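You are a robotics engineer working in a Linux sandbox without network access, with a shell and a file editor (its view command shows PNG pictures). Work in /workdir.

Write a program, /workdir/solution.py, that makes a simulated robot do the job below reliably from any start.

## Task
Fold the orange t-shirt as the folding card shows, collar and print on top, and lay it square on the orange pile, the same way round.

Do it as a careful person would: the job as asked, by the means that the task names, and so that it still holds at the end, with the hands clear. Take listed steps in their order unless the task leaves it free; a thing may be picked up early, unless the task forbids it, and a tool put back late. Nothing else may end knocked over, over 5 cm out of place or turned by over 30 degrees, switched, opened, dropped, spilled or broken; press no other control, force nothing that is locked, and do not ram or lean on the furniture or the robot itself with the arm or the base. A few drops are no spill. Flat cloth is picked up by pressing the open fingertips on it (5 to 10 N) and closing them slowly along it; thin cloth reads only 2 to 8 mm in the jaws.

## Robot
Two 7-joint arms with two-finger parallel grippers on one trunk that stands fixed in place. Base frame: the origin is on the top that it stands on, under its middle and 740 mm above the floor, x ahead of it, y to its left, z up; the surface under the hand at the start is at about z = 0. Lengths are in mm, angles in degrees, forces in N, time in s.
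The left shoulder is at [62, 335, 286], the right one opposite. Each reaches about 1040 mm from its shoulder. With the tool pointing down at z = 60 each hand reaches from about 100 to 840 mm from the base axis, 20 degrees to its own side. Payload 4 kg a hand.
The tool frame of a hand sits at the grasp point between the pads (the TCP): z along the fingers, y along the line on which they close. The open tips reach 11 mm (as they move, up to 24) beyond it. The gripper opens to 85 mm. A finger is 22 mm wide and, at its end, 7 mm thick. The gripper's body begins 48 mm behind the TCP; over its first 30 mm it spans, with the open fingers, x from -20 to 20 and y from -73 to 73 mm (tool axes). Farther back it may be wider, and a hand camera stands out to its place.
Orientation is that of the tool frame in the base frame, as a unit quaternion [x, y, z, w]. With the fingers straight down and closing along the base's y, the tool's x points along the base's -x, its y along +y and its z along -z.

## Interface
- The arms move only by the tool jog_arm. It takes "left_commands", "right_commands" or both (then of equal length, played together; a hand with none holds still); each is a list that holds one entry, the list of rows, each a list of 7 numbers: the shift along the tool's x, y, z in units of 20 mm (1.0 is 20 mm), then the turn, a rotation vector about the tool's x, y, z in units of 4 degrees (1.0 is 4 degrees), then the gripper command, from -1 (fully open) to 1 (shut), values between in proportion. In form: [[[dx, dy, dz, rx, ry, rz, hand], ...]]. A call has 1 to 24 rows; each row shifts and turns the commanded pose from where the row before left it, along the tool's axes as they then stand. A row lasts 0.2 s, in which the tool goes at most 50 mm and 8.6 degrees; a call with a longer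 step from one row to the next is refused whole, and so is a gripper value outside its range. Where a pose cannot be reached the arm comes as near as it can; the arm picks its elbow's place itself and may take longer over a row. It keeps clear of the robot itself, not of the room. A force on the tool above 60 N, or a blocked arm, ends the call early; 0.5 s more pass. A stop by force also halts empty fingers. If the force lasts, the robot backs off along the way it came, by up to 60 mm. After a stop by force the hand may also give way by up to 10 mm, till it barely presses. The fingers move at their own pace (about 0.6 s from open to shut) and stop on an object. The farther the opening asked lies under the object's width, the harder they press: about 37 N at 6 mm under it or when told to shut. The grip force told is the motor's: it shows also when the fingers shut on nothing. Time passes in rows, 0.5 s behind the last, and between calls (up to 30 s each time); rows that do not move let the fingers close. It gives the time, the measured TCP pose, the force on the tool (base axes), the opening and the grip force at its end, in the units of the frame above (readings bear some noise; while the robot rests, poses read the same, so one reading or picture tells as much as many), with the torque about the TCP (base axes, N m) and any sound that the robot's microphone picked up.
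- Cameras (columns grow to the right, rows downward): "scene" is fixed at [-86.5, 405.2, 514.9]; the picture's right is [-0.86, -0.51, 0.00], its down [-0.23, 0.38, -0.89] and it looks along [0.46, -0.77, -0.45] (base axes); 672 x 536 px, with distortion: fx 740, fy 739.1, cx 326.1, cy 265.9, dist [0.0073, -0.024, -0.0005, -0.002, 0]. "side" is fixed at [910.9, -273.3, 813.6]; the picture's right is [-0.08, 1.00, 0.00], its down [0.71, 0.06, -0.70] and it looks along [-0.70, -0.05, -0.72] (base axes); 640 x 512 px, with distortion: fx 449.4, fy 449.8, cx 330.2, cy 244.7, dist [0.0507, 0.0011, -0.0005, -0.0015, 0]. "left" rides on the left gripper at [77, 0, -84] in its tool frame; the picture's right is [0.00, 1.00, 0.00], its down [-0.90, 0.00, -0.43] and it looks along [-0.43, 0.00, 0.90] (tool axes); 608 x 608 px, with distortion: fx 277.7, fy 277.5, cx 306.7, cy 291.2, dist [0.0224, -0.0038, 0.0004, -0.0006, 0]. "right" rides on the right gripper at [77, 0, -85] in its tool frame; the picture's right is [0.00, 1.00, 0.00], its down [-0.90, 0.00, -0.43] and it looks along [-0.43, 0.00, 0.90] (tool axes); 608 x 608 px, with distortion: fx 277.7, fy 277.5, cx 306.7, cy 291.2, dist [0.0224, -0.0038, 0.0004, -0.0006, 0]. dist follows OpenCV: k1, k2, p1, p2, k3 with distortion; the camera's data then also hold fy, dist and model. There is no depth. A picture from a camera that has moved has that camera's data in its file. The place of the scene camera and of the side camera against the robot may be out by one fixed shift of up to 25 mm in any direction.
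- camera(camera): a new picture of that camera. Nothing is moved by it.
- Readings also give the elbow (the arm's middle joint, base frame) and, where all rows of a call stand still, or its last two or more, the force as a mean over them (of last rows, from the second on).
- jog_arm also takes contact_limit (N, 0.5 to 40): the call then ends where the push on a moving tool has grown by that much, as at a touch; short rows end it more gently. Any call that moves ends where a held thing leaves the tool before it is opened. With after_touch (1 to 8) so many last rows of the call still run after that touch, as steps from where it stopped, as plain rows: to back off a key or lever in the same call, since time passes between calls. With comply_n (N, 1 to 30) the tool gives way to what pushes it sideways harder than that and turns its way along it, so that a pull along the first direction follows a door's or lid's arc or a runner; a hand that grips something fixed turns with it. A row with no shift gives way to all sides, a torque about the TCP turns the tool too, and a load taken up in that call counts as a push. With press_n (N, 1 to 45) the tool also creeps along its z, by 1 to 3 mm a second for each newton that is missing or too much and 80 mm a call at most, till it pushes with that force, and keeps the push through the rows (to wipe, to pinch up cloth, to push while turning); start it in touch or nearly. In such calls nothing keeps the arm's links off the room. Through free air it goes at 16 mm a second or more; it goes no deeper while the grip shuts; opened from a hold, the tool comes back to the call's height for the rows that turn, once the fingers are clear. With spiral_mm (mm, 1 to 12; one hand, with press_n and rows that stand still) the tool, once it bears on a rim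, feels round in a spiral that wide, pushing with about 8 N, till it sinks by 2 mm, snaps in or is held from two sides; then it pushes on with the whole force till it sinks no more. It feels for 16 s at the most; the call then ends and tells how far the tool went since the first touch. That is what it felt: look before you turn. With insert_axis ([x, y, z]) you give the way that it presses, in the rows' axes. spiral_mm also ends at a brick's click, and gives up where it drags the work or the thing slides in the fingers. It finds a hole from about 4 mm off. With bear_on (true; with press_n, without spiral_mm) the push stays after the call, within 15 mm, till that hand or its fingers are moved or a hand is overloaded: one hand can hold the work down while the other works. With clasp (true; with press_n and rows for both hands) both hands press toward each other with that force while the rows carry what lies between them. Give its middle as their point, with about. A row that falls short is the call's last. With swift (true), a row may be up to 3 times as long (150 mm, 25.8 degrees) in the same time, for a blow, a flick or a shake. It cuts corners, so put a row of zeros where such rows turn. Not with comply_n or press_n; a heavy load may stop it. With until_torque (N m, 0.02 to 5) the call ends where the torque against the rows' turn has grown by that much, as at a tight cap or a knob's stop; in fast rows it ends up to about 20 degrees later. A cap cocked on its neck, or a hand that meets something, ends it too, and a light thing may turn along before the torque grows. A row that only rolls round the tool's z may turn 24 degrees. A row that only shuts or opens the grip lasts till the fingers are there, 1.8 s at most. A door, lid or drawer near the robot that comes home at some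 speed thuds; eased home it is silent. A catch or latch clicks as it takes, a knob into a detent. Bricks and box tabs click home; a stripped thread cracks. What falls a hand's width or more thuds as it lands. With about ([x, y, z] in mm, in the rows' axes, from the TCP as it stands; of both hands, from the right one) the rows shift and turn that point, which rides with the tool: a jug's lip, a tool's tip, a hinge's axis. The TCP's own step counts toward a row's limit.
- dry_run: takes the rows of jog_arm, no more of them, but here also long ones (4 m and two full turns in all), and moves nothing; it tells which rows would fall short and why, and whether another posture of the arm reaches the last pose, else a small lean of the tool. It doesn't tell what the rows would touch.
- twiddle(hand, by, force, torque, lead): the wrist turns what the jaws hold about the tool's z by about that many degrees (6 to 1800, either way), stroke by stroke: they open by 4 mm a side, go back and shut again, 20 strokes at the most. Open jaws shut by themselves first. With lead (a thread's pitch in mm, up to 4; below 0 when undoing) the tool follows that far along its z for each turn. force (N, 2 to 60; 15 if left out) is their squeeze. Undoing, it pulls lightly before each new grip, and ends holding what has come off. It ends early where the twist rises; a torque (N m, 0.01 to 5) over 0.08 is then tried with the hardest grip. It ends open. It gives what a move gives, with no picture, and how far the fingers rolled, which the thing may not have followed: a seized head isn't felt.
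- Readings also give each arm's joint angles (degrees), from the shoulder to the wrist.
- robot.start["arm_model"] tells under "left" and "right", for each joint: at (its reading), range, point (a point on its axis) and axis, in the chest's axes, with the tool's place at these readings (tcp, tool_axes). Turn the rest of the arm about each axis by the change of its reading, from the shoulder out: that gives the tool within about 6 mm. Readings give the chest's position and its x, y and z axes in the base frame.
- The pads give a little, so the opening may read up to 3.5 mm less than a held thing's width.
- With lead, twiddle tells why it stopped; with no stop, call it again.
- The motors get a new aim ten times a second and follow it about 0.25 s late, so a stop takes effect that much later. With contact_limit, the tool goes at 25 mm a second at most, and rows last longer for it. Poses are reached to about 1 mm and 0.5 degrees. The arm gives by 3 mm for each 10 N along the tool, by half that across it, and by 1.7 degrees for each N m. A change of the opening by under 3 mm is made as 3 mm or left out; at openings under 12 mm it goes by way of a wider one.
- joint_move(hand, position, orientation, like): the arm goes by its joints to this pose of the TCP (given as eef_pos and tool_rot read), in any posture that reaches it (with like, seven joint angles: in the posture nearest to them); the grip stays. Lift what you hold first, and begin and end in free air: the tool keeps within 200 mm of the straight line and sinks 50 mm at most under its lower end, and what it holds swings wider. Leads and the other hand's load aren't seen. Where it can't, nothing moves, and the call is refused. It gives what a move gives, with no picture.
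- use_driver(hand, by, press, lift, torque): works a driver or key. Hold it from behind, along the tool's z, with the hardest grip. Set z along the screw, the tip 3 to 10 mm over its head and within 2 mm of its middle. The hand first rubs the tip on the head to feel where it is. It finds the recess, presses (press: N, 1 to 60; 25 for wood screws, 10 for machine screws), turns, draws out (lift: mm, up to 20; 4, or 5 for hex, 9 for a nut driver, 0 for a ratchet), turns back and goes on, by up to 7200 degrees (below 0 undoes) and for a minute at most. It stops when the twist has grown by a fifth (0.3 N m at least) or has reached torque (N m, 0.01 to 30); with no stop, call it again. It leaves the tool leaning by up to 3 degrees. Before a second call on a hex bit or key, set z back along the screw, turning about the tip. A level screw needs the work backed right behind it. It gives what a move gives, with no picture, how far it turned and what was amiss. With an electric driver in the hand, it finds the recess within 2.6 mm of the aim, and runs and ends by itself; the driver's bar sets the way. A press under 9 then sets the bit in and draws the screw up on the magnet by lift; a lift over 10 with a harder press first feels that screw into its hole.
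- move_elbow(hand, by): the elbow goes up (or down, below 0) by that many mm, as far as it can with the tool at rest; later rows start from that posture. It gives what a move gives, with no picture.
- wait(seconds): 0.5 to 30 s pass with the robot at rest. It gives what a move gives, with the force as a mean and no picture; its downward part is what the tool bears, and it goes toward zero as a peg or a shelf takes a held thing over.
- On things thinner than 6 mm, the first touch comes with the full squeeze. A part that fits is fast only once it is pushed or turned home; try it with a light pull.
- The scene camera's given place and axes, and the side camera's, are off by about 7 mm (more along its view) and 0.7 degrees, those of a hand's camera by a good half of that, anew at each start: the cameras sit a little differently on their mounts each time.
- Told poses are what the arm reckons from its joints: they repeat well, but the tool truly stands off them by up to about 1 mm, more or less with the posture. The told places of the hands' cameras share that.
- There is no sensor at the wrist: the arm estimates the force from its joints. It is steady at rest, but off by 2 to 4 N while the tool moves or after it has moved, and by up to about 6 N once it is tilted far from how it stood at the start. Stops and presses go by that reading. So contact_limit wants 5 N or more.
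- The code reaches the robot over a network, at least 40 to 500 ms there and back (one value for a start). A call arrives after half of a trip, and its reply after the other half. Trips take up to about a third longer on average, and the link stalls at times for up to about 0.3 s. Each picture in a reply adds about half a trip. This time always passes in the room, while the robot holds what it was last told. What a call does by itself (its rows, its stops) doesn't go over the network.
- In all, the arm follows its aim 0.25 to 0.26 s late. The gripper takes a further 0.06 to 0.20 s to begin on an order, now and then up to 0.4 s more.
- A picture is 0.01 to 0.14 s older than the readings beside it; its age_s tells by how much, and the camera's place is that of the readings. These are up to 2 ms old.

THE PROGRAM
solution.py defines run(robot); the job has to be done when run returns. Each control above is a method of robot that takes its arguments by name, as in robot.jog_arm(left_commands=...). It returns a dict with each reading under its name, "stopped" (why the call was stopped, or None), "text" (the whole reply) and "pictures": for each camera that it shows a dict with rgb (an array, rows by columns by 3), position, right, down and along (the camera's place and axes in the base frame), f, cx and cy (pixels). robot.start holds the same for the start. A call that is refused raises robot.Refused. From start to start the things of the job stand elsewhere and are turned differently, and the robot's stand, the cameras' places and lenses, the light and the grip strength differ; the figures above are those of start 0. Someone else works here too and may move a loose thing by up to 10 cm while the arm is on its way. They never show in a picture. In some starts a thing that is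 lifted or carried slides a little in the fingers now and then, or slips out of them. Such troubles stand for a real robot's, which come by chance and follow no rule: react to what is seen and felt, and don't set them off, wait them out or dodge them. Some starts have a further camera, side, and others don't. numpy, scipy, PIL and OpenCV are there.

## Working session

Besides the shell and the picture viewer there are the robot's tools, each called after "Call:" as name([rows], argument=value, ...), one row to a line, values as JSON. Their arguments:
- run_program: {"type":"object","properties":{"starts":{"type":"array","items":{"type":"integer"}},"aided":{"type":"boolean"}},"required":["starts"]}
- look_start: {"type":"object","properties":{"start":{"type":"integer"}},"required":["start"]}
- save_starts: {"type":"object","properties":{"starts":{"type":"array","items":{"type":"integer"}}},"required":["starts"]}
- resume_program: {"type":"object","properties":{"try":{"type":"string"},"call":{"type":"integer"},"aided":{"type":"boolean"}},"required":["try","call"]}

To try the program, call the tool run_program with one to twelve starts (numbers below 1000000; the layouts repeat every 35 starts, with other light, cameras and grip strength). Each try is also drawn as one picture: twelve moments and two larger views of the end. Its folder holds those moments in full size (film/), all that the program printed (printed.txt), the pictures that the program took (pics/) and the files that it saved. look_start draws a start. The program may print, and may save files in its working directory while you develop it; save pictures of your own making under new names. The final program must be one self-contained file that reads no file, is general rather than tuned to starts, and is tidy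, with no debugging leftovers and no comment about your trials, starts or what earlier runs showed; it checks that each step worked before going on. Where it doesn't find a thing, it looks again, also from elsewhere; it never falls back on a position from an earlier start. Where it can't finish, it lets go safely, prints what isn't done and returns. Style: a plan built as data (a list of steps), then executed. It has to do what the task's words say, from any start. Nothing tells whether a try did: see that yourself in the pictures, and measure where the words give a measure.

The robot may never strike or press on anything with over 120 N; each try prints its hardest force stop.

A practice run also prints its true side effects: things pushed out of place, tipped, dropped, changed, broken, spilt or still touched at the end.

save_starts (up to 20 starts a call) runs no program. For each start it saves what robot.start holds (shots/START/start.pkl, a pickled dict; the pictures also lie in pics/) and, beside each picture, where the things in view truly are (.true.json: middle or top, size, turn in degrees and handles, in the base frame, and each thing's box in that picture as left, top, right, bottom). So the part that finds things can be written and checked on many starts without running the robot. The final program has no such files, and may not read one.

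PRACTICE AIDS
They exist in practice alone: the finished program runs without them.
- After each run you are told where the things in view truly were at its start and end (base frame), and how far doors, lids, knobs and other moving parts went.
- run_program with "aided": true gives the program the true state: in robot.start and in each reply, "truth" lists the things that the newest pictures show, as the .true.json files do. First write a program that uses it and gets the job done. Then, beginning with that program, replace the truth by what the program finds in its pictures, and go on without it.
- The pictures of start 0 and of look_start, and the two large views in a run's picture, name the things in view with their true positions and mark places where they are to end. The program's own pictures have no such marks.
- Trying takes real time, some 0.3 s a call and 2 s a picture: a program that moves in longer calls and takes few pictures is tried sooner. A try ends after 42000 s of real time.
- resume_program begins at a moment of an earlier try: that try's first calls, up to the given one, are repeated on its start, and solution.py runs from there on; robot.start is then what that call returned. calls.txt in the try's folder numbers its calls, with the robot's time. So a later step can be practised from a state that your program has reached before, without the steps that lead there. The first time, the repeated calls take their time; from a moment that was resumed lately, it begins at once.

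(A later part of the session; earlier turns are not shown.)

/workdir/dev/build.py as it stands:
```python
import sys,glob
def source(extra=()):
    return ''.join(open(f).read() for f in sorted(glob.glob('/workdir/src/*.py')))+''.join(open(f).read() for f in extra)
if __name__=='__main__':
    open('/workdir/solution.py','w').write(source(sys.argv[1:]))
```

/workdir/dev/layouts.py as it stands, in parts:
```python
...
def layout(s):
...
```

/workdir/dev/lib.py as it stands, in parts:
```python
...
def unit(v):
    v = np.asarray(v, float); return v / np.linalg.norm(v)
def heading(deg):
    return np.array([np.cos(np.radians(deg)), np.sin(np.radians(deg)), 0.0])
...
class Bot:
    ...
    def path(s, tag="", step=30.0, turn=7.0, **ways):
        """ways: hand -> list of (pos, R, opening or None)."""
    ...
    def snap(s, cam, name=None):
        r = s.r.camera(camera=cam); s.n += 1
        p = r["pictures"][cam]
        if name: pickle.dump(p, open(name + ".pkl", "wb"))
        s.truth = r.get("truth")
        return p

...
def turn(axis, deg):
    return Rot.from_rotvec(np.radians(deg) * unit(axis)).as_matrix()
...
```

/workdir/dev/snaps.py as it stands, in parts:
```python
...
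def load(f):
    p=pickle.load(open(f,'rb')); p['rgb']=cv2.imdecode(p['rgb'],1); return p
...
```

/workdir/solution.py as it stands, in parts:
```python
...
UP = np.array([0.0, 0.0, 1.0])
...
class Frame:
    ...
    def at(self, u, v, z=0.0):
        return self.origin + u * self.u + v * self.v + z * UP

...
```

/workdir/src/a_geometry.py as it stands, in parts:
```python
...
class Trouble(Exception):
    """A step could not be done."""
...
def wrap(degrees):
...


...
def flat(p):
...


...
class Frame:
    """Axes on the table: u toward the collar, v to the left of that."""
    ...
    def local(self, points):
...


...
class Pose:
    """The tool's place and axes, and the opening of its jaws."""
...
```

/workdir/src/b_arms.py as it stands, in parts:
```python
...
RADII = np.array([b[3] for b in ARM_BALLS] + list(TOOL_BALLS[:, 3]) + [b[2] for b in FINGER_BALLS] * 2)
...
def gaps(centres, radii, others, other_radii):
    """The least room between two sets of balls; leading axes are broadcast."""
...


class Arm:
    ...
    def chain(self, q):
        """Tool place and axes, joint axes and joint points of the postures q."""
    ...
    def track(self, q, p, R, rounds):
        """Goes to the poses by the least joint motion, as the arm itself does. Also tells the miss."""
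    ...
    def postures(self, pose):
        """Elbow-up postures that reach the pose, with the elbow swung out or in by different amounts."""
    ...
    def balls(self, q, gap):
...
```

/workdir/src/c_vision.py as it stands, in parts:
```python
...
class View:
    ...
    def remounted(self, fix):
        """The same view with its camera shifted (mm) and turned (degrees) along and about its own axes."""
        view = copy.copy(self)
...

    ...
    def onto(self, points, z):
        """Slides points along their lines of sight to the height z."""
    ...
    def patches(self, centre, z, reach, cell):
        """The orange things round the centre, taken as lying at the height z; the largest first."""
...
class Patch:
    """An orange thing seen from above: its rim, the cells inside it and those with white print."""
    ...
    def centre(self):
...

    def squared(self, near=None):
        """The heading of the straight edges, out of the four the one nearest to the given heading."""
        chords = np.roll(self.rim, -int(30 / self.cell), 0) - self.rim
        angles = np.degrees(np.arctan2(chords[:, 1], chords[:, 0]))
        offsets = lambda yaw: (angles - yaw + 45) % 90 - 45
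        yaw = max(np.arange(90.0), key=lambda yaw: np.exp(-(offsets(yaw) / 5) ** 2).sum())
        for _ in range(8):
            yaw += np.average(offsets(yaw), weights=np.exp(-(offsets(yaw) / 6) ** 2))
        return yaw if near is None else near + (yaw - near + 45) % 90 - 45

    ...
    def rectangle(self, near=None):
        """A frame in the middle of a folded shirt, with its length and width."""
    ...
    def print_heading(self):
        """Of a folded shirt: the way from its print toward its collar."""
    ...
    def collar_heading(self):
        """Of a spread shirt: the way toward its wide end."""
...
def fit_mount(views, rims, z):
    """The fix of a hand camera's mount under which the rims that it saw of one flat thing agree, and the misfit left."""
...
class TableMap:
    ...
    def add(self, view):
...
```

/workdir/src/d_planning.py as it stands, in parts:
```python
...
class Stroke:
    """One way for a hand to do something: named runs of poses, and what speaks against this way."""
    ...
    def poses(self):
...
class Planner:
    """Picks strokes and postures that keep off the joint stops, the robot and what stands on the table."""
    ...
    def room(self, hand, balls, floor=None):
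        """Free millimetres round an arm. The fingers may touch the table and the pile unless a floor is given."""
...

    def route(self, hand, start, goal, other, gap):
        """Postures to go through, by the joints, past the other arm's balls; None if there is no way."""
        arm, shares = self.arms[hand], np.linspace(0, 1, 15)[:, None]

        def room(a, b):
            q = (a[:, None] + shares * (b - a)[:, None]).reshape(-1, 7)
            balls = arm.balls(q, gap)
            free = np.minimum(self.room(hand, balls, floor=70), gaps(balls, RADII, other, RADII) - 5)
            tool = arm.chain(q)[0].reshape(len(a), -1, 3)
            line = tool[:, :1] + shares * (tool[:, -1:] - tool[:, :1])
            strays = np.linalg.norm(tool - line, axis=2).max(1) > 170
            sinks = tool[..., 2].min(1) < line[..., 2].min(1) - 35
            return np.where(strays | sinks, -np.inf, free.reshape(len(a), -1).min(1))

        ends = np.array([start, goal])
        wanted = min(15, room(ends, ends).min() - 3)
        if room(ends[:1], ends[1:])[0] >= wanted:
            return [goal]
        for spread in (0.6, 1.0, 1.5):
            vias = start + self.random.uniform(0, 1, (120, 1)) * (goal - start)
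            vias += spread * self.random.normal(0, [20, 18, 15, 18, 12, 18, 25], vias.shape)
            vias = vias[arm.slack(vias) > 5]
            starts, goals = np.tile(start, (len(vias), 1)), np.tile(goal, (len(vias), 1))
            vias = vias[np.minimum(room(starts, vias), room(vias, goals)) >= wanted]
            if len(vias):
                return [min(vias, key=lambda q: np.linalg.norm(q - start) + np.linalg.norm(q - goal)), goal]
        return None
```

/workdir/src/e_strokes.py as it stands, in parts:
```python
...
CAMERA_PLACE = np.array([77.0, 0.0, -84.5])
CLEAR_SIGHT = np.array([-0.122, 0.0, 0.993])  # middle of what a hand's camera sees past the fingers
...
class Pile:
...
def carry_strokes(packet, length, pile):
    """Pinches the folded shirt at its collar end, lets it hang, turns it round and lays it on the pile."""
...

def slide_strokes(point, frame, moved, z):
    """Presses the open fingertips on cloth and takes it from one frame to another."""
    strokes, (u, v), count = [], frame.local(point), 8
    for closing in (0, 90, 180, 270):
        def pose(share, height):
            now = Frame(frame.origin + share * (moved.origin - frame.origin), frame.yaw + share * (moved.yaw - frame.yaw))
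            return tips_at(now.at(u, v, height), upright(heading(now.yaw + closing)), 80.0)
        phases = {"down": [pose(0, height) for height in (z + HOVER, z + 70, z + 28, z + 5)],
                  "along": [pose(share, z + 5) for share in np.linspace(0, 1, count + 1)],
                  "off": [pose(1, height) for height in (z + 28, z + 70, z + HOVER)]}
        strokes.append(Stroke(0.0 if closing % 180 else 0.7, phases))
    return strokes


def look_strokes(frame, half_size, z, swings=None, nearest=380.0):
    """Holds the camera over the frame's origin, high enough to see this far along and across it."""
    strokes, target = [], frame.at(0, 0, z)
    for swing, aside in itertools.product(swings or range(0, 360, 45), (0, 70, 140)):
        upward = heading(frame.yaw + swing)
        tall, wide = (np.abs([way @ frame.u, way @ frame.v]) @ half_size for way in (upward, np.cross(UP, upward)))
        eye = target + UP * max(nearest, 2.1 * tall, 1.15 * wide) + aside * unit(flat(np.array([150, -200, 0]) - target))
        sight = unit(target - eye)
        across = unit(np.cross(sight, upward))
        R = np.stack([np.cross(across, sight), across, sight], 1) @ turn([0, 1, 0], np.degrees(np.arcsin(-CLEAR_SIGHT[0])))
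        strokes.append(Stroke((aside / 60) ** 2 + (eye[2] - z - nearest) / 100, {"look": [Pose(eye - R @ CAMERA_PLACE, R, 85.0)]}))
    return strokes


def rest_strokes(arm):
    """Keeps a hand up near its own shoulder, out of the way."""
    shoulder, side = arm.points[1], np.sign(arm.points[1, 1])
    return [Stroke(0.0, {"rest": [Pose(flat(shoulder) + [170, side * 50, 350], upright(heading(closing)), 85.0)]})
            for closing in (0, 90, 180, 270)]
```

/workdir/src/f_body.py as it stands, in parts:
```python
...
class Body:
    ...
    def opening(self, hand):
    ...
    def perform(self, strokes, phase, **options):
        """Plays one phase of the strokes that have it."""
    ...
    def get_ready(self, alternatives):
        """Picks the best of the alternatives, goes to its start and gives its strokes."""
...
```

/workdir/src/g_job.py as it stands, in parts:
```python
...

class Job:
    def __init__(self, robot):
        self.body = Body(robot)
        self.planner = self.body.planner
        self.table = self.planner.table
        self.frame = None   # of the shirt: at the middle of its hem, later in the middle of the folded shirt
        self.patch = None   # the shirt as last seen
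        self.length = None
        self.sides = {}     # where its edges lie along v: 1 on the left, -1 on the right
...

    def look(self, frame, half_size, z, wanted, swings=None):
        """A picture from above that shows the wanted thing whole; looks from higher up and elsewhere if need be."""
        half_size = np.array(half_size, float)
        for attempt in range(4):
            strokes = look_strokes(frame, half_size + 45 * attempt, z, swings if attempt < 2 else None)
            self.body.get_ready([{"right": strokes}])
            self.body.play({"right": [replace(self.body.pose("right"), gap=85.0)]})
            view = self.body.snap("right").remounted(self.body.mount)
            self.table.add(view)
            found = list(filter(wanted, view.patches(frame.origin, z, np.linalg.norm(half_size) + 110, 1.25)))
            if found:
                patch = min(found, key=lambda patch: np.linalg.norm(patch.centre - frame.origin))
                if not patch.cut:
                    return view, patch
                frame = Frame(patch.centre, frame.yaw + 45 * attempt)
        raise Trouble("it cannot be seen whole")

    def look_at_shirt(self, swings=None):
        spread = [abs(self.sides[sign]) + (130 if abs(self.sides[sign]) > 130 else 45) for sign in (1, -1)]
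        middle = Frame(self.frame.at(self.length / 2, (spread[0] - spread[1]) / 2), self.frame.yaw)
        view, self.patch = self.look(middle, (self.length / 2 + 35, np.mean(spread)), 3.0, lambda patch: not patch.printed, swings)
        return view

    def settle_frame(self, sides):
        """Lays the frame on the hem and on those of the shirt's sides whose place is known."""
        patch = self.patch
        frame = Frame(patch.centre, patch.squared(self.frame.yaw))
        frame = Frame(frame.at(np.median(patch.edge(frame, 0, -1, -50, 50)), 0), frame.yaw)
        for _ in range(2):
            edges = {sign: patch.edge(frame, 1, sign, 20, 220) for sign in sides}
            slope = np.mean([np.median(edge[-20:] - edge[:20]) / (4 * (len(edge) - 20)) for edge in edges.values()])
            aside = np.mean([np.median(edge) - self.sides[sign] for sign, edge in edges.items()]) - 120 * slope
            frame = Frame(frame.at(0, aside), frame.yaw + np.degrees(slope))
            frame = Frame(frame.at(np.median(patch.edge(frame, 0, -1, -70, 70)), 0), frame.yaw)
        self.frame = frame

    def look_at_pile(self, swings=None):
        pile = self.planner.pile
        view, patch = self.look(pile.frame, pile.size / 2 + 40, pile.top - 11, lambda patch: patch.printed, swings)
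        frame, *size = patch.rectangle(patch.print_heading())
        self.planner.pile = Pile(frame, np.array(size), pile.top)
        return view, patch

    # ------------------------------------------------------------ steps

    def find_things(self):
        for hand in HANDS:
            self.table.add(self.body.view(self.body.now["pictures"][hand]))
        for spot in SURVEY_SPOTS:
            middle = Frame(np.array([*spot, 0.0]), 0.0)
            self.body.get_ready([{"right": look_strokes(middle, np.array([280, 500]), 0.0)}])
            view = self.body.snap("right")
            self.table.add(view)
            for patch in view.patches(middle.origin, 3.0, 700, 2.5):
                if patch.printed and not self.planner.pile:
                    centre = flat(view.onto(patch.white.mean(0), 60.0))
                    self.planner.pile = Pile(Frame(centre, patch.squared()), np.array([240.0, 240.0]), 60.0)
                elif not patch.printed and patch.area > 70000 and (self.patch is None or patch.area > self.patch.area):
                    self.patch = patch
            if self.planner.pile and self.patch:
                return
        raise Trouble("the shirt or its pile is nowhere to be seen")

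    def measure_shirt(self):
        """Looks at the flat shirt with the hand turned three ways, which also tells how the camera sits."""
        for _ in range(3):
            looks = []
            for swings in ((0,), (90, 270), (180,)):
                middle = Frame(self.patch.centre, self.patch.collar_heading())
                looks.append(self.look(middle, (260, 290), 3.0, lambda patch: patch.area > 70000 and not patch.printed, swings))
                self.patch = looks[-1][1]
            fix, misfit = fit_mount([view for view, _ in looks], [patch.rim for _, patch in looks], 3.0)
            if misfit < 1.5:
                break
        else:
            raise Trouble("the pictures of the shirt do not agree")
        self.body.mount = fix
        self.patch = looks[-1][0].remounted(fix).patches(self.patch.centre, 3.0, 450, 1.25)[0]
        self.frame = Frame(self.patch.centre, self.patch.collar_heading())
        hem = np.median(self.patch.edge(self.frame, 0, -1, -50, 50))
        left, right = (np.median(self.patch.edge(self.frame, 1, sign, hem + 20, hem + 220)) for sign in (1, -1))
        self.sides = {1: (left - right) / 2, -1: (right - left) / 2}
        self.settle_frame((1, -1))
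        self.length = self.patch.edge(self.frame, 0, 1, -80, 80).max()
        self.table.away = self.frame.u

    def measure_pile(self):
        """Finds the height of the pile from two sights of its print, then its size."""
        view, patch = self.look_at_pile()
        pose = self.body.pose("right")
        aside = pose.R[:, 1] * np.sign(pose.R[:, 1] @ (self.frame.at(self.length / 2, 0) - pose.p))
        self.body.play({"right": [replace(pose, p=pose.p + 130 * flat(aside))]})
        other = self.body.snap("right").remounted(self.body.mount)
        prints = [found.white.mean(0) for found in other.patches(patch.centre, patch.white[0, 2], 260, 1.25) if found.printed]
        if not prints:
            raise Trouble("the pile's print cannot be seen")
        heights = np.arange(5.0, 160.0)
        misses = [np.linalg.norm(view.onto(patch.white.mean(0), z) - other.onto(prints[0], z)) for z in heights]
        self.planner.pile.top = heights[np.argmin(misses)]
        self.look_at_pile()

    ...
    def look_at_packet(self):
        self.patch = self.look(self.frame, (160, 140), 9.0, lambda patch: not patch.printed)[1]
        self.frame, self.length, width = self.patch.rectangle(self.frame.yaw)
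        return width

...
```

View /workdir/start0/pics/000_side.png

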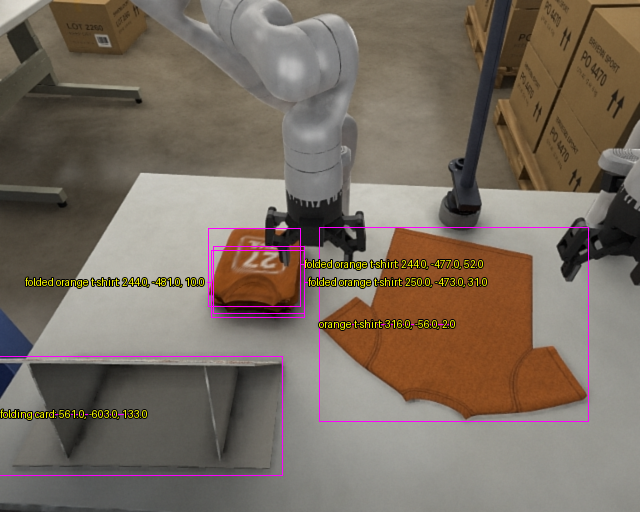

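```bash
cd /workdir && python3 - <<'E'
import re
p='src/e_strokes.py'; s=open(p).read()
old=s[s.index('def look_strokes'):s.index('def rest_strokes')]
new='''def look_strokes(frame, half_size, z, swings=None, pan=0.0, nearest=380.0):
    """Holds the camera over the frame's origin, high enough to see this far along and across it; then pans aside."""
    strokes, target = [], frame.at(0, 0, z)
    for swing, aside, shift in itertools.product(swings or range(0, 360, 45), (0, 70, 140), {pan, -pan}):
        upward = heading(frame.yaw + swing)
        tall, wide = (np.abs([way @ frame.u, way @ frame.v]) @ half_size for way in (upward, np.cross(UP, upward)))
        eye = target + UP * max(nearest, 2.1 * tall, 1.15 * wide) + aside * unit(flat(np.array([150, -200, 0]) - target))
        sight = unit(target - eye)
        across = unit(np.cross(sight, upward))
        R = np.stack([np.cross(across, sight), across, sight], 1) @ turn([0, 1, 0], np.degrees(np.arcsin(-CLEAR_SIGHT[0])))
        place = eye - R @ CAMERA_PLACE
        phases = {"look": [Pose(place, R, 85.0)], "pan": [Pose(place + shift * flat(across), R, 85.0)]}
        strokes.append(Stroke((aside / 60) ** 2 + (eye[2] - z - nearest) / 100, phases))
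    return strokes


'''
s=s.replace(old,new); open(p,'w').write(s)

p='src/g_job.py'; s=open(p).read()
old=s[s.index('    def look(self'):s.index('    def look_at_shirt')]
new='''    def sight(self, centre, z, reach, wanted):
        """A new picture, and of the wanted things in it the one nearest to the centre."""
        view = self.body.snap("right").remounted(self.body.mount)
        self.table.add(view)
        found = filter(wanted, view.patches(centre, z, reach, 1.25))
        return view, min(found, key=lambda patch: np.linalg.norm(patch.centre - centre), default=None)

    def look(self, frame, half_size, z, wanted, swings=None, pan=0.0):
        """Sights from above that show the wanted thing whole; looks from higher up and elsewhere if need be."""
        for attempt in range(4):
            size = np.array(half_size, float) + 45 * attempt
            strokes = self.body.get_ready([{"right": look_strokes(frame, size, z, swings if attempt < 2 else None, pan)}])
            sights = []
            for phase in ("look", "pan") if pan else ("look",):
                if phase == "pan" or self.body.opening("right") < 80:
                    self.body.perform(strokes, phase)
                sights.append(self.sight(frame.origin, z, np.linalg.norm(size) + 110, wanted))
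            if all(patch and not patch.cut for _, patch in sights):
                return sights
            if sights[0][1]:
                frame = Frame(sights[0][1].centre, frame.yaw + 45 * attempt)
        raise Trouble("it cannot be seen whole")

'''
s=s.replace(old,new)
old=s[s.index('    def look_at_shirt'):s.index('    def settle_frame')]
new='''    def look_at_shirt(self):
        spread = [abs(self.sides[sign]) + (130 if abs(self.sides[sign]) > 130 else 45) for sign in (1, -1)]
        middle = Frame(self.frame.at(self.length / 2, (spread[0] - spread[1]) / 2), self.frame.yaw)
        self.patch = self.look(middle, (self.length / 2 + 35, np.mean(spread)), 3.0, is_plain)[0][1]

'''
s=s.replace(old,new)
old=s[s.index('    def look_at_pile'):s.index('    # ------------------------------------------------------------ steps')]
new='''    def look_at_pile(self, pan=0.0):
        pile = self.planner.pile
        sights = self.look(pile.frame, pile.size / 2 + 40, pile.top - 11, is_printed, pan=pan)
        if pan:
            heights = np.arange(5.0, 160.0, 0.5)
            prints = [np.array([view.onto(patch.white.mean(0), z) for z in heights]) for view, patch in sights]
            pile.top = heights[np.linalg.norm(prints[0] - prints[1], axis=1).argmin()] + 5
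        patch = sights[0][1].seen_at(sights[0][0], pile.top - 11)
        frame, *size = patch.rectangle(patch.print_heading())
        self.planner.pile = Pile(frame, np.array(size), pile.top)

'''
s=s.replace(old,new)
old=s[s.index('    def measure_shirt'):s.index('        self.frame = Frame(self.patch.centre, self.patch.collar_heading())')]
new='''    def measure_shirt(self):
        """Looks at the flat shirt with the hand turned three ways, which also tells how the camera sits."""
        for _ in range(3):
            sights = []
            for swings, pan in (((0,), 140.0), ((90, 270), 0.0), ((180,), 0.0)):
                middle = Frame(self.patch.centre, self.patch.collar_heading())
                sights += self.look(middle, (260, 290), 3.0, is_spread, swings, pan)
                self.patch = sights[-1][1]
            fix, misfit = fit_mount([view for view, _ in sights], [patch.rim for _, patch in sights], 3.0)
            if misfit < 1.5:
                break
        else:
            raise Trouble("the pictures of the shirt do not agree")
        self.body.mount = fix
        self.patch = sights[-1][0].remounted(fix).patches(self.patch.centre, 3.0, 450, 1.25)[0]
'''
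s=s.replace(old,new)
old=s[s.index('    def measure_pile'):s.index('    def slide')]
new='''    def measure_pile(self):
        """Two sights of the pile's print tell its height."""
        self.look_at_pile(pan=130.0)

'''
s=s.replace(old,new)
s=s.replace('''elif not patch.printed and patch.area > 70000 and (self''','''elif is_spread(patch) and (self''')
s=s.replace('''self.patch = self.look(self.frame, (160, 140), 9.0, lambda patch: not patch.printed)[1]''','''self.patch = self.look(self.frame, (160, 140), 9.0, is_plain)[0][1]''')
s=s.replace('''class Job:''','''def is_printed(patch):
    return patch.printed


def is_plain(patch):
    return not patch.printed


def is_spread(patch):
    return not patch.printed and patch.area > 70000


class Job:''')
open(p,'w').write(s)

p='src/c_vision.py'; s=open(p).read()
s=s.replace('''    def squared(self, near=None):''','''    def seen_at(self, view, z):
        """The same patch of that view, taken as lying at another height."""
        scale = (z - view.eye[2]) / (self.rim[0, 2] - view.eye[2])
        return Patch(*(view.onto(points, z) for points in (self.rim, self.cells, self.white)), self.cell * scale, self.cut)

    def squared(self, near=None):''')
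open(p,'w').write(s)

open('src/h_run.py','w').write('''

PLAN = [
    ("find the shirt and its pile", Job.find_things, ()),
    ("measure the shirt", Job.measure_shirt, ()),
    ("measure the pile", Job.measure_pile, ()),
    ("fold the right side and sleeve in", Job.fold_side, (-1,)),
    ("fold the left side and sleeve in", Job.fold_side, (1,)),
    ("fold the hem up to the collar", Job.fold_hem, ()),
    ("turn the shirt over onto the pile", Job.turn_onto_pile, ()),
]
''')
E
cat > dev/mock.py <<'E'
"""Kinematic stand-in for the robot with a paper-like shirt; catches flow errors and collisions."""
import sys,time; sys.path.insert(0,'/workdir/dev')
from layouts import *
import build
from scipy.spatial.transform import Rotation as Rot
class Refused(Exception): pass
SH=np.array([(0,165),(258,164),(243,201),(335,257),(403,140),(447,52),(430,0)],float); SH=np.vstack([SH,(SH*[1,-1])[-2::-1]])
class Mock:
    Refused=Refused
    def __init__(s,start,G,events=None):
        s.G=G; d=pickle.load(open(f'/workdir/shots/{start%35}/start.pkl','rb')); s.L=L=layout(start); F=G['Frame']
        s.arms={h:G['Arm'](d,h) for h in G['HANDS']}; s.q={h:np.array(d[h+'_joint angles'],float) for h in s.arms}; s.gap={h:85. for h in s.arms}
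        s.S=F(L['hem'],L['yaw']); s.P=F(*(L['pile'] or (np.array([230,-480.,0]),-5.))); s.cam=d['pictures']; s.t=0; s.cloth_t=0; s.events=events or {}
        m=np.zeros((460,540),np.uint8); cv2.fillPoly(m,[np.array([(v+270,u) for u,v in SH]).astype(np.int32)],1); u,v=np.nonzero(m[::2,::2]); s.mat=np.c_[u*2.,v*2.-270]
        s.pts=s.S.at(s.mat[:,:1],s.mat[:,1:]); s.grip={}; s.worst={}; s.log=[]; s.on_pile=False; s.moves=0; s.pics=0; s.n={}
        t=L['card']; s.C=F(np.array(t['centre'])*[1,1,0],t['yaw']+90) if t else None
        s.card=np.array([s.C.at(-96+z*0.36,v,z) for z in range(0,266,15) for v in range(-210,211,15)]) if t else np.array([[5e3,0,0]])
        s.start={**d,**s.read(),'pictures':{h:s.render(h) for h in s.arms}}
    def tool(s,h): p,R=s.arms[h].chain(s.q[h][None])[:2]; return p[0],R[0]
    def read(s,stopped=None):
        r=dict(t=s.t,stopped=stopped,text='',pictures={})
        for h in s.arms:
            p,R=s.tool(h); r.update({h+'_eef_pos':p,h+'_tool_rot':Rot.from_matrix(R).as_quat(),h+'_joint angles':s.q[h].copy(),h+'_opening':max(s.gap[h],4. if h in s.grip else 0),h+'_force':np.zeros(3),h+'_finger_force':0})
        return r
    def render(s,h):
        c=s.cam[h]; p,R=s.tool(h); eye=p+R@[77,0,-84.5]; ax=np.array([[0,1,0],[-.9028,0,-.43],[-.43,0,.9028]])@R.T
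        y,x=np.indices((608,608)); rays=np.dstack([(x-c['cx'])/c['f'],(y-c['cy'])/c['f'],np.ones(x.shape)])@ax; rays[...,2]=np.minimum(rays[...,2],-1e-3)
        hit=lambda z:eye+rays*((z-eye[2])/rays[...,2:]); im=np.zeros((608,608,3),np.uint8); im[:]=(110,95,75); g=hit(0)
        rot=abs(s.S.yaw-45)<25; far=(g@s.G['heading'](45)<540) if rot else (g[...,0]<740)
        im[far&(np.abs(g[...,1])<850)&(g[...,0]>-400)]=(190,190,188)
        m=np.zeros((800,900),np.uint8); ij=np.rint((s.pts[:,:2]+[400,900])/2).astype(int); m[ij[:,0],ij[:,1]]=255; m=cv2.morphologyEx(m,cv2.MORPH_CLOSE,np.ones((3,3),np.uint8))
        def cloth(z): g=hit(z); return cv2.remap(m,((g[...,1]+900)/2).astype(np.float32),((g[...,0]+400)/2).astype(np.float32),cv2.INTER_LINEAR)>127
        if not s.on_pile: im[cloth(3)]=(150,70,25)
        l=s.P.local(hit(51)); im[(np.abs(l)<[109.5,89.7]).all(-1)]=(150,70,25)
        if s.on_pile: im[cloth(72)]=(150,70,25)
        l=(s.on_pile or s.P).local(hit(80 if s.on_pile else 57)); im[(np.abs(l-[-19.5,0])<[55,50]).all(-1)&~(np.abs(l-[-19.5,0])<[45,40]).all(-1)]=(200,190,185)
        if s.C:
            n=s.C.u-.36*s.G['UP']; k=((s.C.at(-96,0)-eye)@n)/(rays@n+1e-9); g=eye+rays*k[...,None]; on=(k>0)&(g[...,2]>0)&(g[...,2]<265)&(np.abs(s.C.local(g)[...,1])<210)
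            im[on]=(200,200,200); im[on&((x+y)%6<2)]=(60,60,60)
        return dict(rgb=im,position=eye,right=ax[0],down=ax[1],along=ax[2],f=c['f'],cx=c['cx'],cy=c['cy'])
    def camera(s,camera): s.pics+=1; r=s.read(); r['pictures']={camera:s.render(camera)}; return r
    def check(s,what):
        G=s.G; B={h:a.balls(s.q[h][None],s.gap[h])[0] for h,a in s.arms.items()}; R=G['RADII']; M=G['MAST_BALLS']
        v=dict(arms=G['gaps'](B['left'],R,B['right'],R),card=min(G['gaps'](b,R,s.card,np.zeros(len(s.card))) for b in B.values()),mast=min(G['gaps'](b,R,M[:,:3],M[:,3]) for b in B.values()),
               slack=min(a.slack(s.q[h]) for h,a in s.arms.items()))
        for k,x in v.items():
            if x<s.worst.get(k,(1e9,))[0]: s.worst[k]=(int(x),what)
    def event(s,name):
        s.n[name]=s.n.get(name,0)+1; f=s.events.get((name,s.n[name]))
        return f(s) if f else None
    def joint_move(s,hand,position,orientation,like):
        a=s.q[hand].copy(); s.t+=1+np.abs(a-like).max()/35; s.moves+=1; s.event('move')
        for k in np.linspace(0,1,12): s.q[hand]=a+k*(np.array(like)-a); s.check('joint')
        return s.read()
    def wait(s,seconds): s.t+=seconds; return s.read()
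    def jog_arm(s,left_commands=None,right_commands=None,press_n=None,contact_limit=None):
        C={h:c[0] for h,c in(('left',left_commands),('right',right_commands)) if c}; n=len(next(iter(C.values()))); G=s.G; stop=None
        assert 1<=n<=24 and all(len(c)==n for c in C.values()); aim={h:s.tool(h) for h in C}; first=dict(aim); dt=.5+.2*n; s.t+=dt
        if s.grip or press_n: s.cloth_t+=dt
        for k in range(n):
            let={}
            for h,c in C.items():
                r=np.array(c[k]); assert np.linalg.norm(r[:3])<=2.501 and np.linalg.norm(r[3:6])<=2.151 and abs(r[6])<=1,r
                p,R=aim[h]; aim[h]=(p+R@r[:3]*20,R@Rot.from_rotvec(np.radians(4*r[3:6])).as_matrix())
                q,miss=s.arms[h].track(s.q[h][None],aim[h][0][None],aim[h][1][None],4); s.q[h]=q[0]; s.gap[h]=(1-r[6])*42.5
                if miss[0]>3: s.log.append(f'miss {h} {miss[0]:.0f}')
                tip=aim[h][0]+24*aim[h][1][:,2]
                if h in s.grip: s.grip[h]['top']=max(s.grip[h]['top'],tip[2])
                if s.gap[h]>8 and h in s.grip: let[h]=(s.grip.pop(h),tip,aim[h][1])
                if press_n and s.gap[h]<.5 and h not in s.grip and tip[2]<90 and np.linalg.norm(s.pts[:,:2]-tip[:2],axis=1).min()<8 and not s.event('pinch'): s.grip[h]=dict(p=tip,R=aim[h][1],top=0)
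            s.check('jog')
            if let: s.release(let)
        if press_n and not s.grip and all(s.gap[h]>60 for h in C):
            h=next(iter(C)); (p0,R0),(p1,R1)=first[h],aim[h]; s.pts=(s.pts-p0*[1,1,0])@(R1@R0.T).T+p1*[1,1,0]; s.pts[:,2]=0; s.log.append('slide %s %.0f %.0f'%(h[0],np.linalg.norm(p1-p0),G['bearing']((R1@R0.T)[:,0])))
            if s.on_pile: s.on_pile=G['Frame']((R1@R0.T)@(s.on_pile.origin-p0*[1,1,0])+p1*[1,1,0],s.on_pile.yaw+G['bearing']((R1@R0.T)[:,0]))
        return s.read(stop)
    def release(s,let):
        G=s.G; a=np.mean([g['p'] for g,_,_ in let.values()],0)*[1,1,0]; b=np.mean([t for _,t,_ in let.values()],0); z=b[2]; b=b*[1,1,0]
        if z>45:
            g,_,R=next(iter(let.values())); u0=G['unit'](a-s.pts.mean(0)); y0=G['unit'](G['flat'](g['R'][:,1])); k=np.sign(y0@u0); u1=-k*G['unit'](G['flat'](R[:,1]))
            A,B=G['Frame'](a,G['bearing'](k*y0)),G['Frame'](b-10*u1,G['bearing'](u1)); l=A.local(s.pts); s.pts=B.at(l[:,:1],-l[:,1:]); s.on_pile=G['Frame'](s.pts.mean(0),B.yaw); s.log.append('laid %s'%s.P.local(s.pts.mean(0)).round()); return
        if np.linalg.norm(a-b)<30: return
        mids=[(g['p']+t)/2*[1,1,0] for g,t,_ in let.values()]; n=G['unit'](sum(G['unit'](G['flat'](g['p']-t)) for g,t,_ in let.values())); m=np.mean(mids,0)+n*1.5
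        d=np.maximum((s.pts-m)@n,0); s.pts=s.pts-2*d[:,None]*n-15*n*(len(s.log)%2); s.log.append('fold%d'%len(let))
def go(start,extra=(),events=None,verbose=False):
    G={}; exec(compile(build.source(extra),'sol','exec'),G); r=Mock(start,G,events); t0=time.process_time()
    if 'run' in G: G['run'](r)
    else:
        G['Job'].after=lambda s,p:None; job=G['Job'](r)
        try:
            for name,step,args in G['PLAN']: step(job,*args)
        except G['Trouble'] as e: r.log.append(f'TROUBLE {name}: {e}')
    print(start,'; '.join(r.log),r.worst,'t %.0f cloth %.0f moves %d pics %d cpu %.0f'%(r.t,r.cloth_t,r.moves,r.pics,time.process_time()-t0),flush=True); return r
if __name__=='__main__':
    for s in sys.argv[1:]: go(int(s))
E
export OMP_NUM_THREADS=1 OPENBLAS_NUM_THREADS=1; time python3 dev/mock.py 9
```

```text
9 fold2; fold2; fold2; laid [-23.   0.] {'arms': (-17, 'joint'), 'card': (69, 'jog'), 'mast': (36, 'jog'), 'slack': (5, 'jog')} t 132 cloth 33 moves 26 pics 15 cpu 13
real	0m16.712s
user	0m13.217s
sys	0m0.972s
```

```bash
cd /workdir && export OMP_NUM_THREADS=1 OPENBLAS_NUM_THREADS=1; (python3 dev/mock.py $(seq 0 17) > /tmp/m1.txt 2>&1 &  python3 dev/mock.py $(seq 18 34) > /tmp/m2.txt 2>&1; wait); cat /tmp/m1.txt /tmp/m2.txt | sed "s/'//g"
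```

```text
0 fold2; fold2; slide r 89 -0; fold2; TROUBLE turn the shirt over onto the pile: it lies out of the arms reach {arms: (8, joint), card: (86, joint), mast: (11, jog), slack: (7, jog)} t 131 cloth 22 moves 28 pics 16 cpu 17
1 fold2; fold2; fold2; laid [-23.   0.] {arms: (9, joint), card: (4327, jog), mast: (27, jog), slack: (4, jog)} t 132 cloth 33 moves 27 pics 15 cpu 12
2 fold2; fold2; fold2; laid [-23.  -0.] {arms: (11, joint), card: (32, jog), mast: (24, jog), slack: (2, jog)} t 145 cloth 33 moves 28 pics 17 cpu 13
3 fold2; slide r 89 -20; fold2; fold2; slide r 61 -10; laid [-22.  -0.] {arms: (7, joint), card: (65, jog), mast: (30, jog), slack: (4, jog)} t 151 cloth 38 moves 32 pics 18 cpu 20
4 fold2; fold2; slide r 98 20; fold2; laid [-23.  -0.] {arms: (-37, joint), card: (110, jog), mast: (10, jog), slack: (8, joint)} t 143 cloth 35 moves 32 pics 16 cpu 16
5 fold2; fold2; slide r 77 20; fold2; laid [-22.   0.] {arms: (-37, joint), card: (39, jog), mast: (21, jog), slack: (8, joint)} t 145 cloth 35 moves 32 pics 16 cpu 17
6 fold2; slide r 116 20; fold2; fold2; laid [-23.   0.] {arms: (-26, joint), card: (112, joint), mast: (22, joint), slack: (6, jog)} t 147 cloth 35 moves 32 pics 16 cpu 17
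7 fold2; fold2; fold2; laid [-23.  -0.] {arms: (-50, joint), card: (30, joint), mast: (4, joint), slack: (8, jog)} t 135 cloth 33 moves 31 pics 15 cpu 14
8 fold2; fold2; fold2; laid [-22.   0.] {arms: (7, joint), card: (67, jog), mast: (37, jog), slack: (3, jog)} t 133 cloth 33 moves 26 pics 15 cpu 12
9 fold2; fold2; fold2; laid [-23.   0.] {arms: (-17, joint), card: (69, jog), mast: (36, jog), slack: (5, jog)} t 132 cloth 33 moves 26 pics 15 cpu 12
10 fold2; slide r 67 10; fold2; fold2; laid [-23.   1.] {arms: (-58, joint), card: (27, joint), mast: (55, jog), slack: (4, jog)} t 141 cloth 35 moves 31 pics 16 cpu 18
11 fold2; fold2; fold2; laid [-23.   0.] {arms: (-48, joint), card: (68, jog), mast: (-10, joint), slack: (9, joint)} t 128 cloth 33 moves 30 pics 15 cpu 13
12 fold2; fold2; fold2; laid [-22.   0.] {arms: (8, joint), card: (107, jog), mast: (29, jog), slack: (3, jog)} t 129 cloth 33 moves 27 pics 15 cpu 13
13 fold2; fold2; fold2; laid [-23.  -0.] {arms: (-69, joint), card: (32, jog), mast: (19, jog), slack: (2, jog)} t 137 cloth 33 moves 27 pics 15 cpu 12
14 fold2; slide r 39 10; fold2; fold2; laid [-23.   0.] {arms: (-56, joint), card: (28, jog), mast: (39, jog), slack: (2, jog)} t 140 cloth 35 moves 30 pics 16 cpu 18
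15 fold2; fold2; slide r 106 10; fold2; slide r 60 0; laid [-22.   0.] {arms: (-91, joint), card: (80, jog), mast: (20, jog), slack: (7, jog)} t 158 cloth 38 moves 31 pics 18 cpu 18
16 fold2; fold2; fold2; laid [-23.  -0.] {arms: (16, jog), card: (20, joint), mast: (22, jog), slack: (5, jog)} t 125 cloth 33 moves 26 pics 15 cpu 12
17 fold2; fold2; fold2; laid [-22.  -0.] {arms: (8, joint), card: (4364, jog), mast: (15, jog), slack: (3, jog)} t 131 cloth 33 moves 27 pics 15 cpu 12
18 fold2; fold2; fold2; laid [-22.   1.] {arms: (15, joint), card: (11, joint), mast: (43, jog), slack: (6, jog)} t 125 cloth 33 moves 26 pics 15 cpu 12
19 fold2; fold2; slide r 39 10; fold2; slide r 43 -10; laid [-23.   0.] {arms: (-46, joint), card: (4316, jog), mast: (39, jog), slack: (6, jog)} t 157 cloth 38 moves 30 pics 18 cpu 18
20 fold2; slide r 106 20; fold2; fold2; slide r 47 -10; laid [-22.   0.] {arms: (-31, joint), card: (4312, jog), mast: (33, joint), slack: (2, jog)} t 150 cloth 38 moves 33 pics 18 cpu 19
21 fold2; fold2; fold2; laid [-23.  -0.] {arms: (-57, joint), card: (79, joint), mast: (7, joint), slack: (8, joint)} t 136 cloth 33 moves 31 pics 15 cpu 13
22 fold2; fold2; slide r 128 10; fold2; slide r 42 -10; laid [-23.   0.] {arms: (-93, joint), card: (84, jog), mast: (24, jog), slack: (7, joint)} t 160 cloth 38 moves 32 pics 18 cpu 18
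23 fold2; slide r 84 -20; fold2; fold2; slide r 40 -20; laid [-24.  -0.] {arms: (9, joint), card: (5, jog), mast: (27, jog), slack: (4, jog)} t 155 cloth 36 moves 32 pics 18 cpu 20
24 fold2; fold2; fold2; slide r 60 0; laid [-23.  -1.] {arms: (5, joint), card: (4298, jog), mast: (41, jog), slack: (7, jog)} t 141 cloth 35 moves 29 pics 17 cpu 14
25 fold2; fold2; slide r 99 20; fold2; laid [-23.   0.] {arms: (-19, joint), card: (19, jog), mast: (22, jog), slack: (6, jog)} t 143 cloth 35 moves 29 pics 16 cpu 16
26 fold2; fold2; slide r 162 10; fold2; slide r 43 -10; laid [-23.   1.] {arms: (8, joint), card: (96, joint), mast: (27, jog), slack: (7, joint)} t 173 cloth 38 moves 33 pics 18 cpu 18
27 fold2; slide r 40 10; fold2; fold2; laid [-23.  -0.] {arms: (-50, joint), card: (44, jog), mast: (33, jog), slack: (3, jog)} t 143 cloth 35 moves 31 pics 16 cpu 18
28 fold2; fold2; fold2; TROUBLE turn the shirt over onto the pile: it lies out of the arms reach {arms: (-52, joint), card: (69, joint), mast: (17, joint), slack: (9, joint)} t 119 cloth 19 moves 30 pics 15 cpu 14
29 fold2; fold2; fold2; laid [-23.  -0.] {arms: (-52, joint), card: (90, jog), mast: (-3, joint), slack: (9, joint)} t 129 cloth 33 moves 29 pics 15 cpu 13
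30 fold2; fold2; slide r 104 20; fold2; laid [-23.   0.] {arms: (-37, joint), card: (67, jog), mast: (9, jog), slack: (9, joint)} t 141 cloth 35 moves 31 pics 16 cpu 16
31 fold2; fold2; slide r 128 10; fold2; slide r 43 -10; laid [-23.   0.] {arms: (-68, joint), card: (67, jog), mast: (24, jog), slack: (8, jog)} t 159 cloth 38 moves 31 pics 18 cpu 18
32 fold2; fold2; fold2; laid [-23.  -1.] {arms: (11, joint), card: (4295, jog), mast: (24, jog), slack: (5, jog)} t 128 cloth 33 moves 28 pics 15 cpu 12
33 fold2; fold2; fold2; laid [-23.  -0.] {arms: (7, joint), card: (4294, jog), mast: (23, jog), slack: (4, jog)} t 122 cloth 33 moves 26 pics 15 cpu 12
34 fold2; fold2; slide r 60 20; fold2; laid [-23.   0.] {arms: (-43, joint), card: (38, jog), mast: (7, jog), slack: (9, joint)} t 148 cloth 35 moves 34 pics 16 cpu 18
```

```bash
cd /workdir && python3 - <<'E'
p='src/d_planning.py'; s=open(p).read()
old=s[s.index('    def route('):]
new='''    def route(self, hand, start, goal, other, gap):
        """Postures to go through, by the joints, past the other arm's balls; None if there is no way."""
        arm, shares = self.arms[hand], np.linspace(0, 1, 17)[:, None]

        def rooms(q):
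            balls = arm.balls(q, gap)
            return np.stack([self.room(hand, balls), self.room(hand, balls, floor=70), gaps(balls, RADII, other, RADII) - 5], 1)

        def is_free(a, b):
            q = (a[:, None] + shares * (b - a)[:, None]).reshape(-1, 7)
            tool = arm.chain(q)[0].reshape(len(a), -1, 3)
            line = tool[:, :1] + shares * (tool[:, -1:] - tool[:, :1])
            strays = np.linalg.norm(tool - line, axis=2).max(1) > 170
            sinks = tool[..., 2].min(1) < line[..., 2].min(1) - 35
            return (rooms(q) >= wanted).reshape(len(a), -1).all(1) & ~strays & ~sinks

        at_start, at_goal = rooms(np.array([start, goal]))
        if at_goal[2] < -10:
            return None
        wanted = np.minimum(np.minimum(at_start, at_goal) - 3, 15)
        if is_free(start[None], goal[None])[0]:
            return [goal]
        for spread in (0.6, 1.0, 1.5):
            vias = start + self.random.uniform(0, 1, (120, 1)) * (goal - start)
            vias += spread * self.random.normal(0, [20, 18, 15, 18, 12, 18, 25], vias.shape)
            vias = vias[arm.slack(vias) > 5]
            vias = vias[is_free(np.tile(start, (len(vias), 1)), vias) & is_free(vias, np.tile(goal, (len(vias), 1)))]
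            if len(vias):
                return [min(vias, key=lambda q: np.linalg.norm(q - start) + np.linalg.norm(q - goal)), goal]
        return None
'''
s=s.replace(old,new); open(p,'w').write(s)
E
cat > dev/t_carry.py <<'E'
import sys; sys.path.insert(0,'dev')
from mock import *
G={}; exec(build.source(),G); globals().update({k:v for k,v in G.items() if k[0]!='_'})
for s in map(int,sys.argv[1:]):
    r=Mock(s,G); P=Planner(r.start); P.pile=Pile(r.P,np.array([219.,180]),62.); arm=P.arms['right']
    print(s,'pile',r.P.origin,r.P.yaw,'shirt',r.S.origin,r.S.yaw, arm.limits.tolist())
    for st in carry_strokes(Frame(r.S.at(335,0),r.S.yaw),224,P.pile):
        q=arm.postures(st.poses[0]); n=len(q); tile=lambda x:np.tile(x,(n,)+(1,)*x.ndim)
        q=wrap(arm.track(q,tile(st.poses[0].p),tile(st.poses[0].R),12)[0]); Q=[];Rm=[]
        for p in st.poses: q,m=arm.track(q,tile(p.p),tile(p.R),3); Q.append(q); Rm.append(P.room('right',arm.balls(q,p.gap)))
        Q=np.array(Q); Rm=np.array(Rm); sl=arm.slack(Q); k=np.argmax(np.minimum(sl.min(0),Rm.min(0))); i=sl[:,k].argmin()
        print('  cost %.1f'%st.cost,'slack %.0f at %d'%(sl[i,k],i),Q[i,k].round(),'room %.0f at %d'%(Rm[:,k].min(),Rm[:,k].argmin()),Q[0,k].round(),Q[-1,k].round())
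E
export OMP_NUM_THREADS=1 OPENBLAS_NUM_THREADS=1; python3 dev/t_carry.py 0 28 9 13 22 23
```

```text
0 pile [ 244. -477.    0.] -2.0 shirt [90.5 -2.   0. ] -13.316083049107261 [[-175.0, 175.0], [-126.0, 126.0], [-175.0, 175.0], [2.0, 145.0], [-175.0, 175.0], [-117.0, 117.0], [-175.0, 175.0]]
  cost 1.1 slack -29 at 36 [ 123. -102.   55.  109.   68.  138.  204.] room 35 at 19 [ 47.  41.  37.  87. -28.  66.  74.] [125. -88.  50. 101.  54. 139. 201.]
  cost 0.9 slack 19 at 24 [-127.   39. -122.  126.   31.   89. -101.] room 54 at 20 [ -8.  59. -70.  84.  51.  77.  11.] [ -63.   41.  -71.   98.   35.   90. -108.]
  cost 1.1 slack 16 at 24 [ 17. -21.  45. 129.  19.  77. 108.] room 40 at 24 [  13.   40.  -21.   85.   11.   61. -139.] [ 15.  29.  54. 101. -12.  78. 131.]
  cost 0.9 slack -44 at 39 [  23.   36.   70.  101.  -19.   82. -219.] room 37 at 18 [ 60.  52.  65.  87. -49.  78. -91.] [  23.   36.   70.  101.  -19.   82. -219.]
28 pile [ 544. -382.    0.] 26.0 shirt [ 195. -203.    0.] 57.700866589879396 [[-175.0, 175.0], [-126.0, 126.0], [-175.0, 175.0], [2.0, 145.0], [-175.0, 175.0], [-117.0, 117.0], [-175.0, 175.0]]
  cost 0.8 slack -102 at 39 [  -7.   75. -103.   26.   97.  129.  277.] room 68 at 4 [ 34.  64. -58.  55.  48.  87.  70.] [  -7.   75. -103.   26.   97.  129.  277.]
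  cost 1.2 slack 4 at 39 [ 12.  62.  41.  29. -24. 112. -55.] room 68 at 4 [54. 52.  1. 56. -0. 77. 95.] [ 12.  62.  41.  29. -24. 112. -55.]
  cost 0.8 slack 4 at 39 [ 12.  61.  39.  29. -22. 112. 125.] room 68 at 4 [ 76.  62.  61.  57. -48.  88. -60.] [ 12.  61.  39.  29. -22. 112. 125.]
  cost 1.2 slack -49 at 39 [  18.   71.   94.   30.  -68.  123. -224.] room 68 at 4 [ 76.  62.  61.  57. -48.  88. -60.] [  18.   71.   94.   30.  -68.  123. -224.]
9 pile [ 295. -418.    0.] -12.0 shirt [201.   45.5   0. ] -2.704357387416363 [[-175.0, 175.0], [-126.0, 126.0], [-175.0, 175.0], [2.0, 145.0], [-175.0, 175.0], [-117.0, 117.0], [-175.0, 175.0]]
  cost 0.9 slack -23 at 39 [ -43.   90. -134.   91.   62.  140.  189.] room 47 at 24 [ 21.  69. -48.  31.  41.  93.  44.] [ -43.   90. -134.   91.   62.  140.  189.]
  cost 1.1 slack 4 at 10 [ 40.  78.  53.  28. -57.  98.  70.] room 47 at 24 [ 44.  68.  58.  33. -54.  97.  71.] [ 28.  52.  87.  94. -36.  98. -38.]
  cost 0.9 slack 4 at 10 [  40.   78.   53.   29.  -57.   98. -110.] room 47 at 24 [  44.   68.   58.   34.  -54.   97. -109.] [121. -69.  77.  94.  51. 113.  34.]
  cost 1.1 slack -43 at 39 [  28.   52.   87.   94.  -36.   98. -218.] room 47 at 24 [  44.   68.   58.   34.  -54.   97. -109.] [  28.   52.   87.   94.  -36.   98. -218.]
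13 pile [ 272. -337.    0.] -15.0 shirt [124.5  32.    0. ] 11.012529834969303 [[-175.0, 175.0], [-126.0, 126.0], [-175.0, 175.0], [2.0, 145.0], [-175.0, 175.0], [-117.0, 117.0], [-175.0, 175.0]]
  cost 0.9 slack -15 at 39 [ -38.   89. -132.   99.   54.  132.  173.] room 13 at 24 [ 30.  67. -49.  37.  40.  90.  44.] [ -38.   89. -132.   99.   54.  132.  173.]
  cost 1.1 slack 8 at 10 [ 51.  75.  44.  35. -47.  94.  75.] room 13 at 24 [ 55.  64.  48.  40. -44.  92.  75.] [ 38.  40.  78. 102. -30.  90. -57.]
  cost 0.9 slack 8 at 10 [  51.   75.   44.   35.  -47.   94. -105.] room 13 at 24 [  55.   64.   48.   40.  -44.   92. -105.] [123. -59.  83. 102.  41.  99.  27.]
  cost 1.1 slack -50 at 39 [  40.   51.   92.  102.  -37.   99. -225.] room -5 at 19 [  57.   67.   59.   40.  -53.   95. -102.] [  40.   51.   92.  102.  -37.   99. -225.]
22 pile [ 264. -324.    0.] 20.0 shirt [120. 107.   0.] -7.943471810590411 [[-175.0, 175.0], [-126.0, 126.0], [-175.0, 175.0], [2.0, 145.0], [-175.0, 175.0], [-117.0, 117.0], [-175.0, 175.0]]
  cost 1.2 slack -28 at 36 [ -15.  109. -137.  110.   65.  145.  182.] room 12 at 24 [ 18.  61. -51.  55.  39.  82.  24.] [ -15.   93. -139.  101.   51.  142.  177.]
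  cost 0.8 slack 14 at 24 [ -8. -18.  -2. 131.   4.  76. -66.] room 12 at 24 [ 22.  57. -37.  56.  27.  78.  30.] [  2.  21. -12. 102.   7.  77. -87.]
  cost 1.2 slack 12 at 24 [103. -51.  40. 133.  22.  96.  35.] room 12 at 24 [  55.   58.   49.   58.  -43.   84. -112.] [141. -54.  87. 104.  41.  99.  46.]
  cost 0.8 slack -40 at 39 [  61.   45.   87.  104.  -30.   90. -215.] room 12 at 19 [  59.   61.   60.   58.  -52.   88. -109.] [  61.   45.   87.  104.  -30.   90. -215.]
23 pile [ 504. -470.    0.] 61.0 shirt [ 162.5 -104.5    0. ] 38.83483524814446 [[-175.0, 175.0], [-126.0, 126.0], [-175.0, 175.0], [2.0, 145.0], [-175.0, 175.0], [-117.0, 117.0], [-175.0, 175.0]]
  cost 1.1 slack -120 at 23 [ -45.   84. -142.   83.   95.  152.  295.] room 68 at 4 [ 35.  71. -62.  35.  54.  96.  63.] [ -18.   86. -127.   72.  105.  146.  283.]
  cost 0.9 slack 6 at 10 [ 59.  78.  55.  31. -53.  99.  95.] room 68 at 4 [ 63.  67.  59.  38. -51.  96.  98.] [ 40.  64.  94.  75. -46.  96.  12.]
  cost 1.1 slack 5 at 10 [ 48.  74.   0.  30.  -2.  91. -99.] room 68 at 4 [ 48.  62.   1.  36.  -1.  87. -99.] [ -1.  38. -11.  73.  23.  83. 137.]
  cost 0.9 slack 6 at 10 [ 59.  78.  55.  31. -53.  99. -85.] room 68 at 4 [ 63.  67.  59.  38. -51.  96. -82.] [  40.   64.   94.   75.  -46.   96. -168.]
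```

```bash
cd /workdir && cat > dev/mockall.sh <<'E'
export OMP_NUM_THREADS=1 OPENBLAS_NUM_THREADS=1; cd /workdir
(python3 dev/mock.py $(seq 0 17) > /tmp/m1.txt 2>&1 &  python3 dev/mock.py $(seq 18 34) > /tmp/m2.txt 2>&1; wait); cat /tmp/m1.txt /tmp/m2.txt | sed "s/'//g; s/fold2; /F/g; s/, joint)/J/g; s/, jog)//g; s/: (/ /g; s/slide /s/g"
E
export OMP_NUM_THREADS=1 OPENBLAS_NUM_THREADS=1; python3 - <<'E'
import sys,traceback; sys.path.insert(0,'dev')
from mock import *
for st in (0,28):
    G={}; exec(compile(build.source(),'sol','exec'),G); r=Mock(st,G); G['Job'].after=lambda s,p:None; job=G['Job'](r)
    try:
        for name,step,args in G['PLAN']: step(job,*args)
    except G['Trouble'] as e:
        print([f.name for f in traceback.extract_tb(e.__traceback__)])
        P=job.planner; print(P.pile, job.frame, job.length)
        T=P.table; im=np.dstack([T.free*120,(T.to_standing==0)*255,T.lettered*120]).astype(np.uint8)
        for p in [P.pile.frame.at(a*110,b*90) for a in(1,-1) for b in(1,-1)]+list(job.patch.rim[::20])+list(r.card[:29]): cv2.circle(im,(int((p[1]+850)/5),int((p[0]+200)/5)),1,(255,255,255))
        cv2.imwrite(f'/tmp/t{st}.png',cv2.resize(im[::-1,::-1],None,fx=2,fy=2))
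cv2.imwrite('view/a.png',np.hstack([cv2.imread(f'/tmp/t{s}.png') for s in(0,28)]))
E
```

```text
['<module>', 'turn_onto_pile', 'get_ready']
Pile(frame=Frame(origin=array([ 244.34063401, -476.99747663,    0.        ]), yaw=np.float64(-1.9747017264548958)), size=array([219.00782147, 178.64362678]), top=np.float64(62.0)) Frame(origin=array([509.61987361, -76.08121338,   0.        ]), yaw=np.float64(-13.456492403678524)) 230.1263729164921
['<module>', 'turn_onto_pile', 'get_ready']
Pile(frame=Frame(origin=array([ 544.14961547, -381.60783444,    0.        ]), yaw=np.float64(26.047216503617364)), size=array([219.79333019, 179.57515956]), top=np.float64(61.0)) Frame(origin=array([384.40856914,  67.98555569,   0.        ]), yaw=np.float64(57.50785645154558)) 230.12747796014207
```

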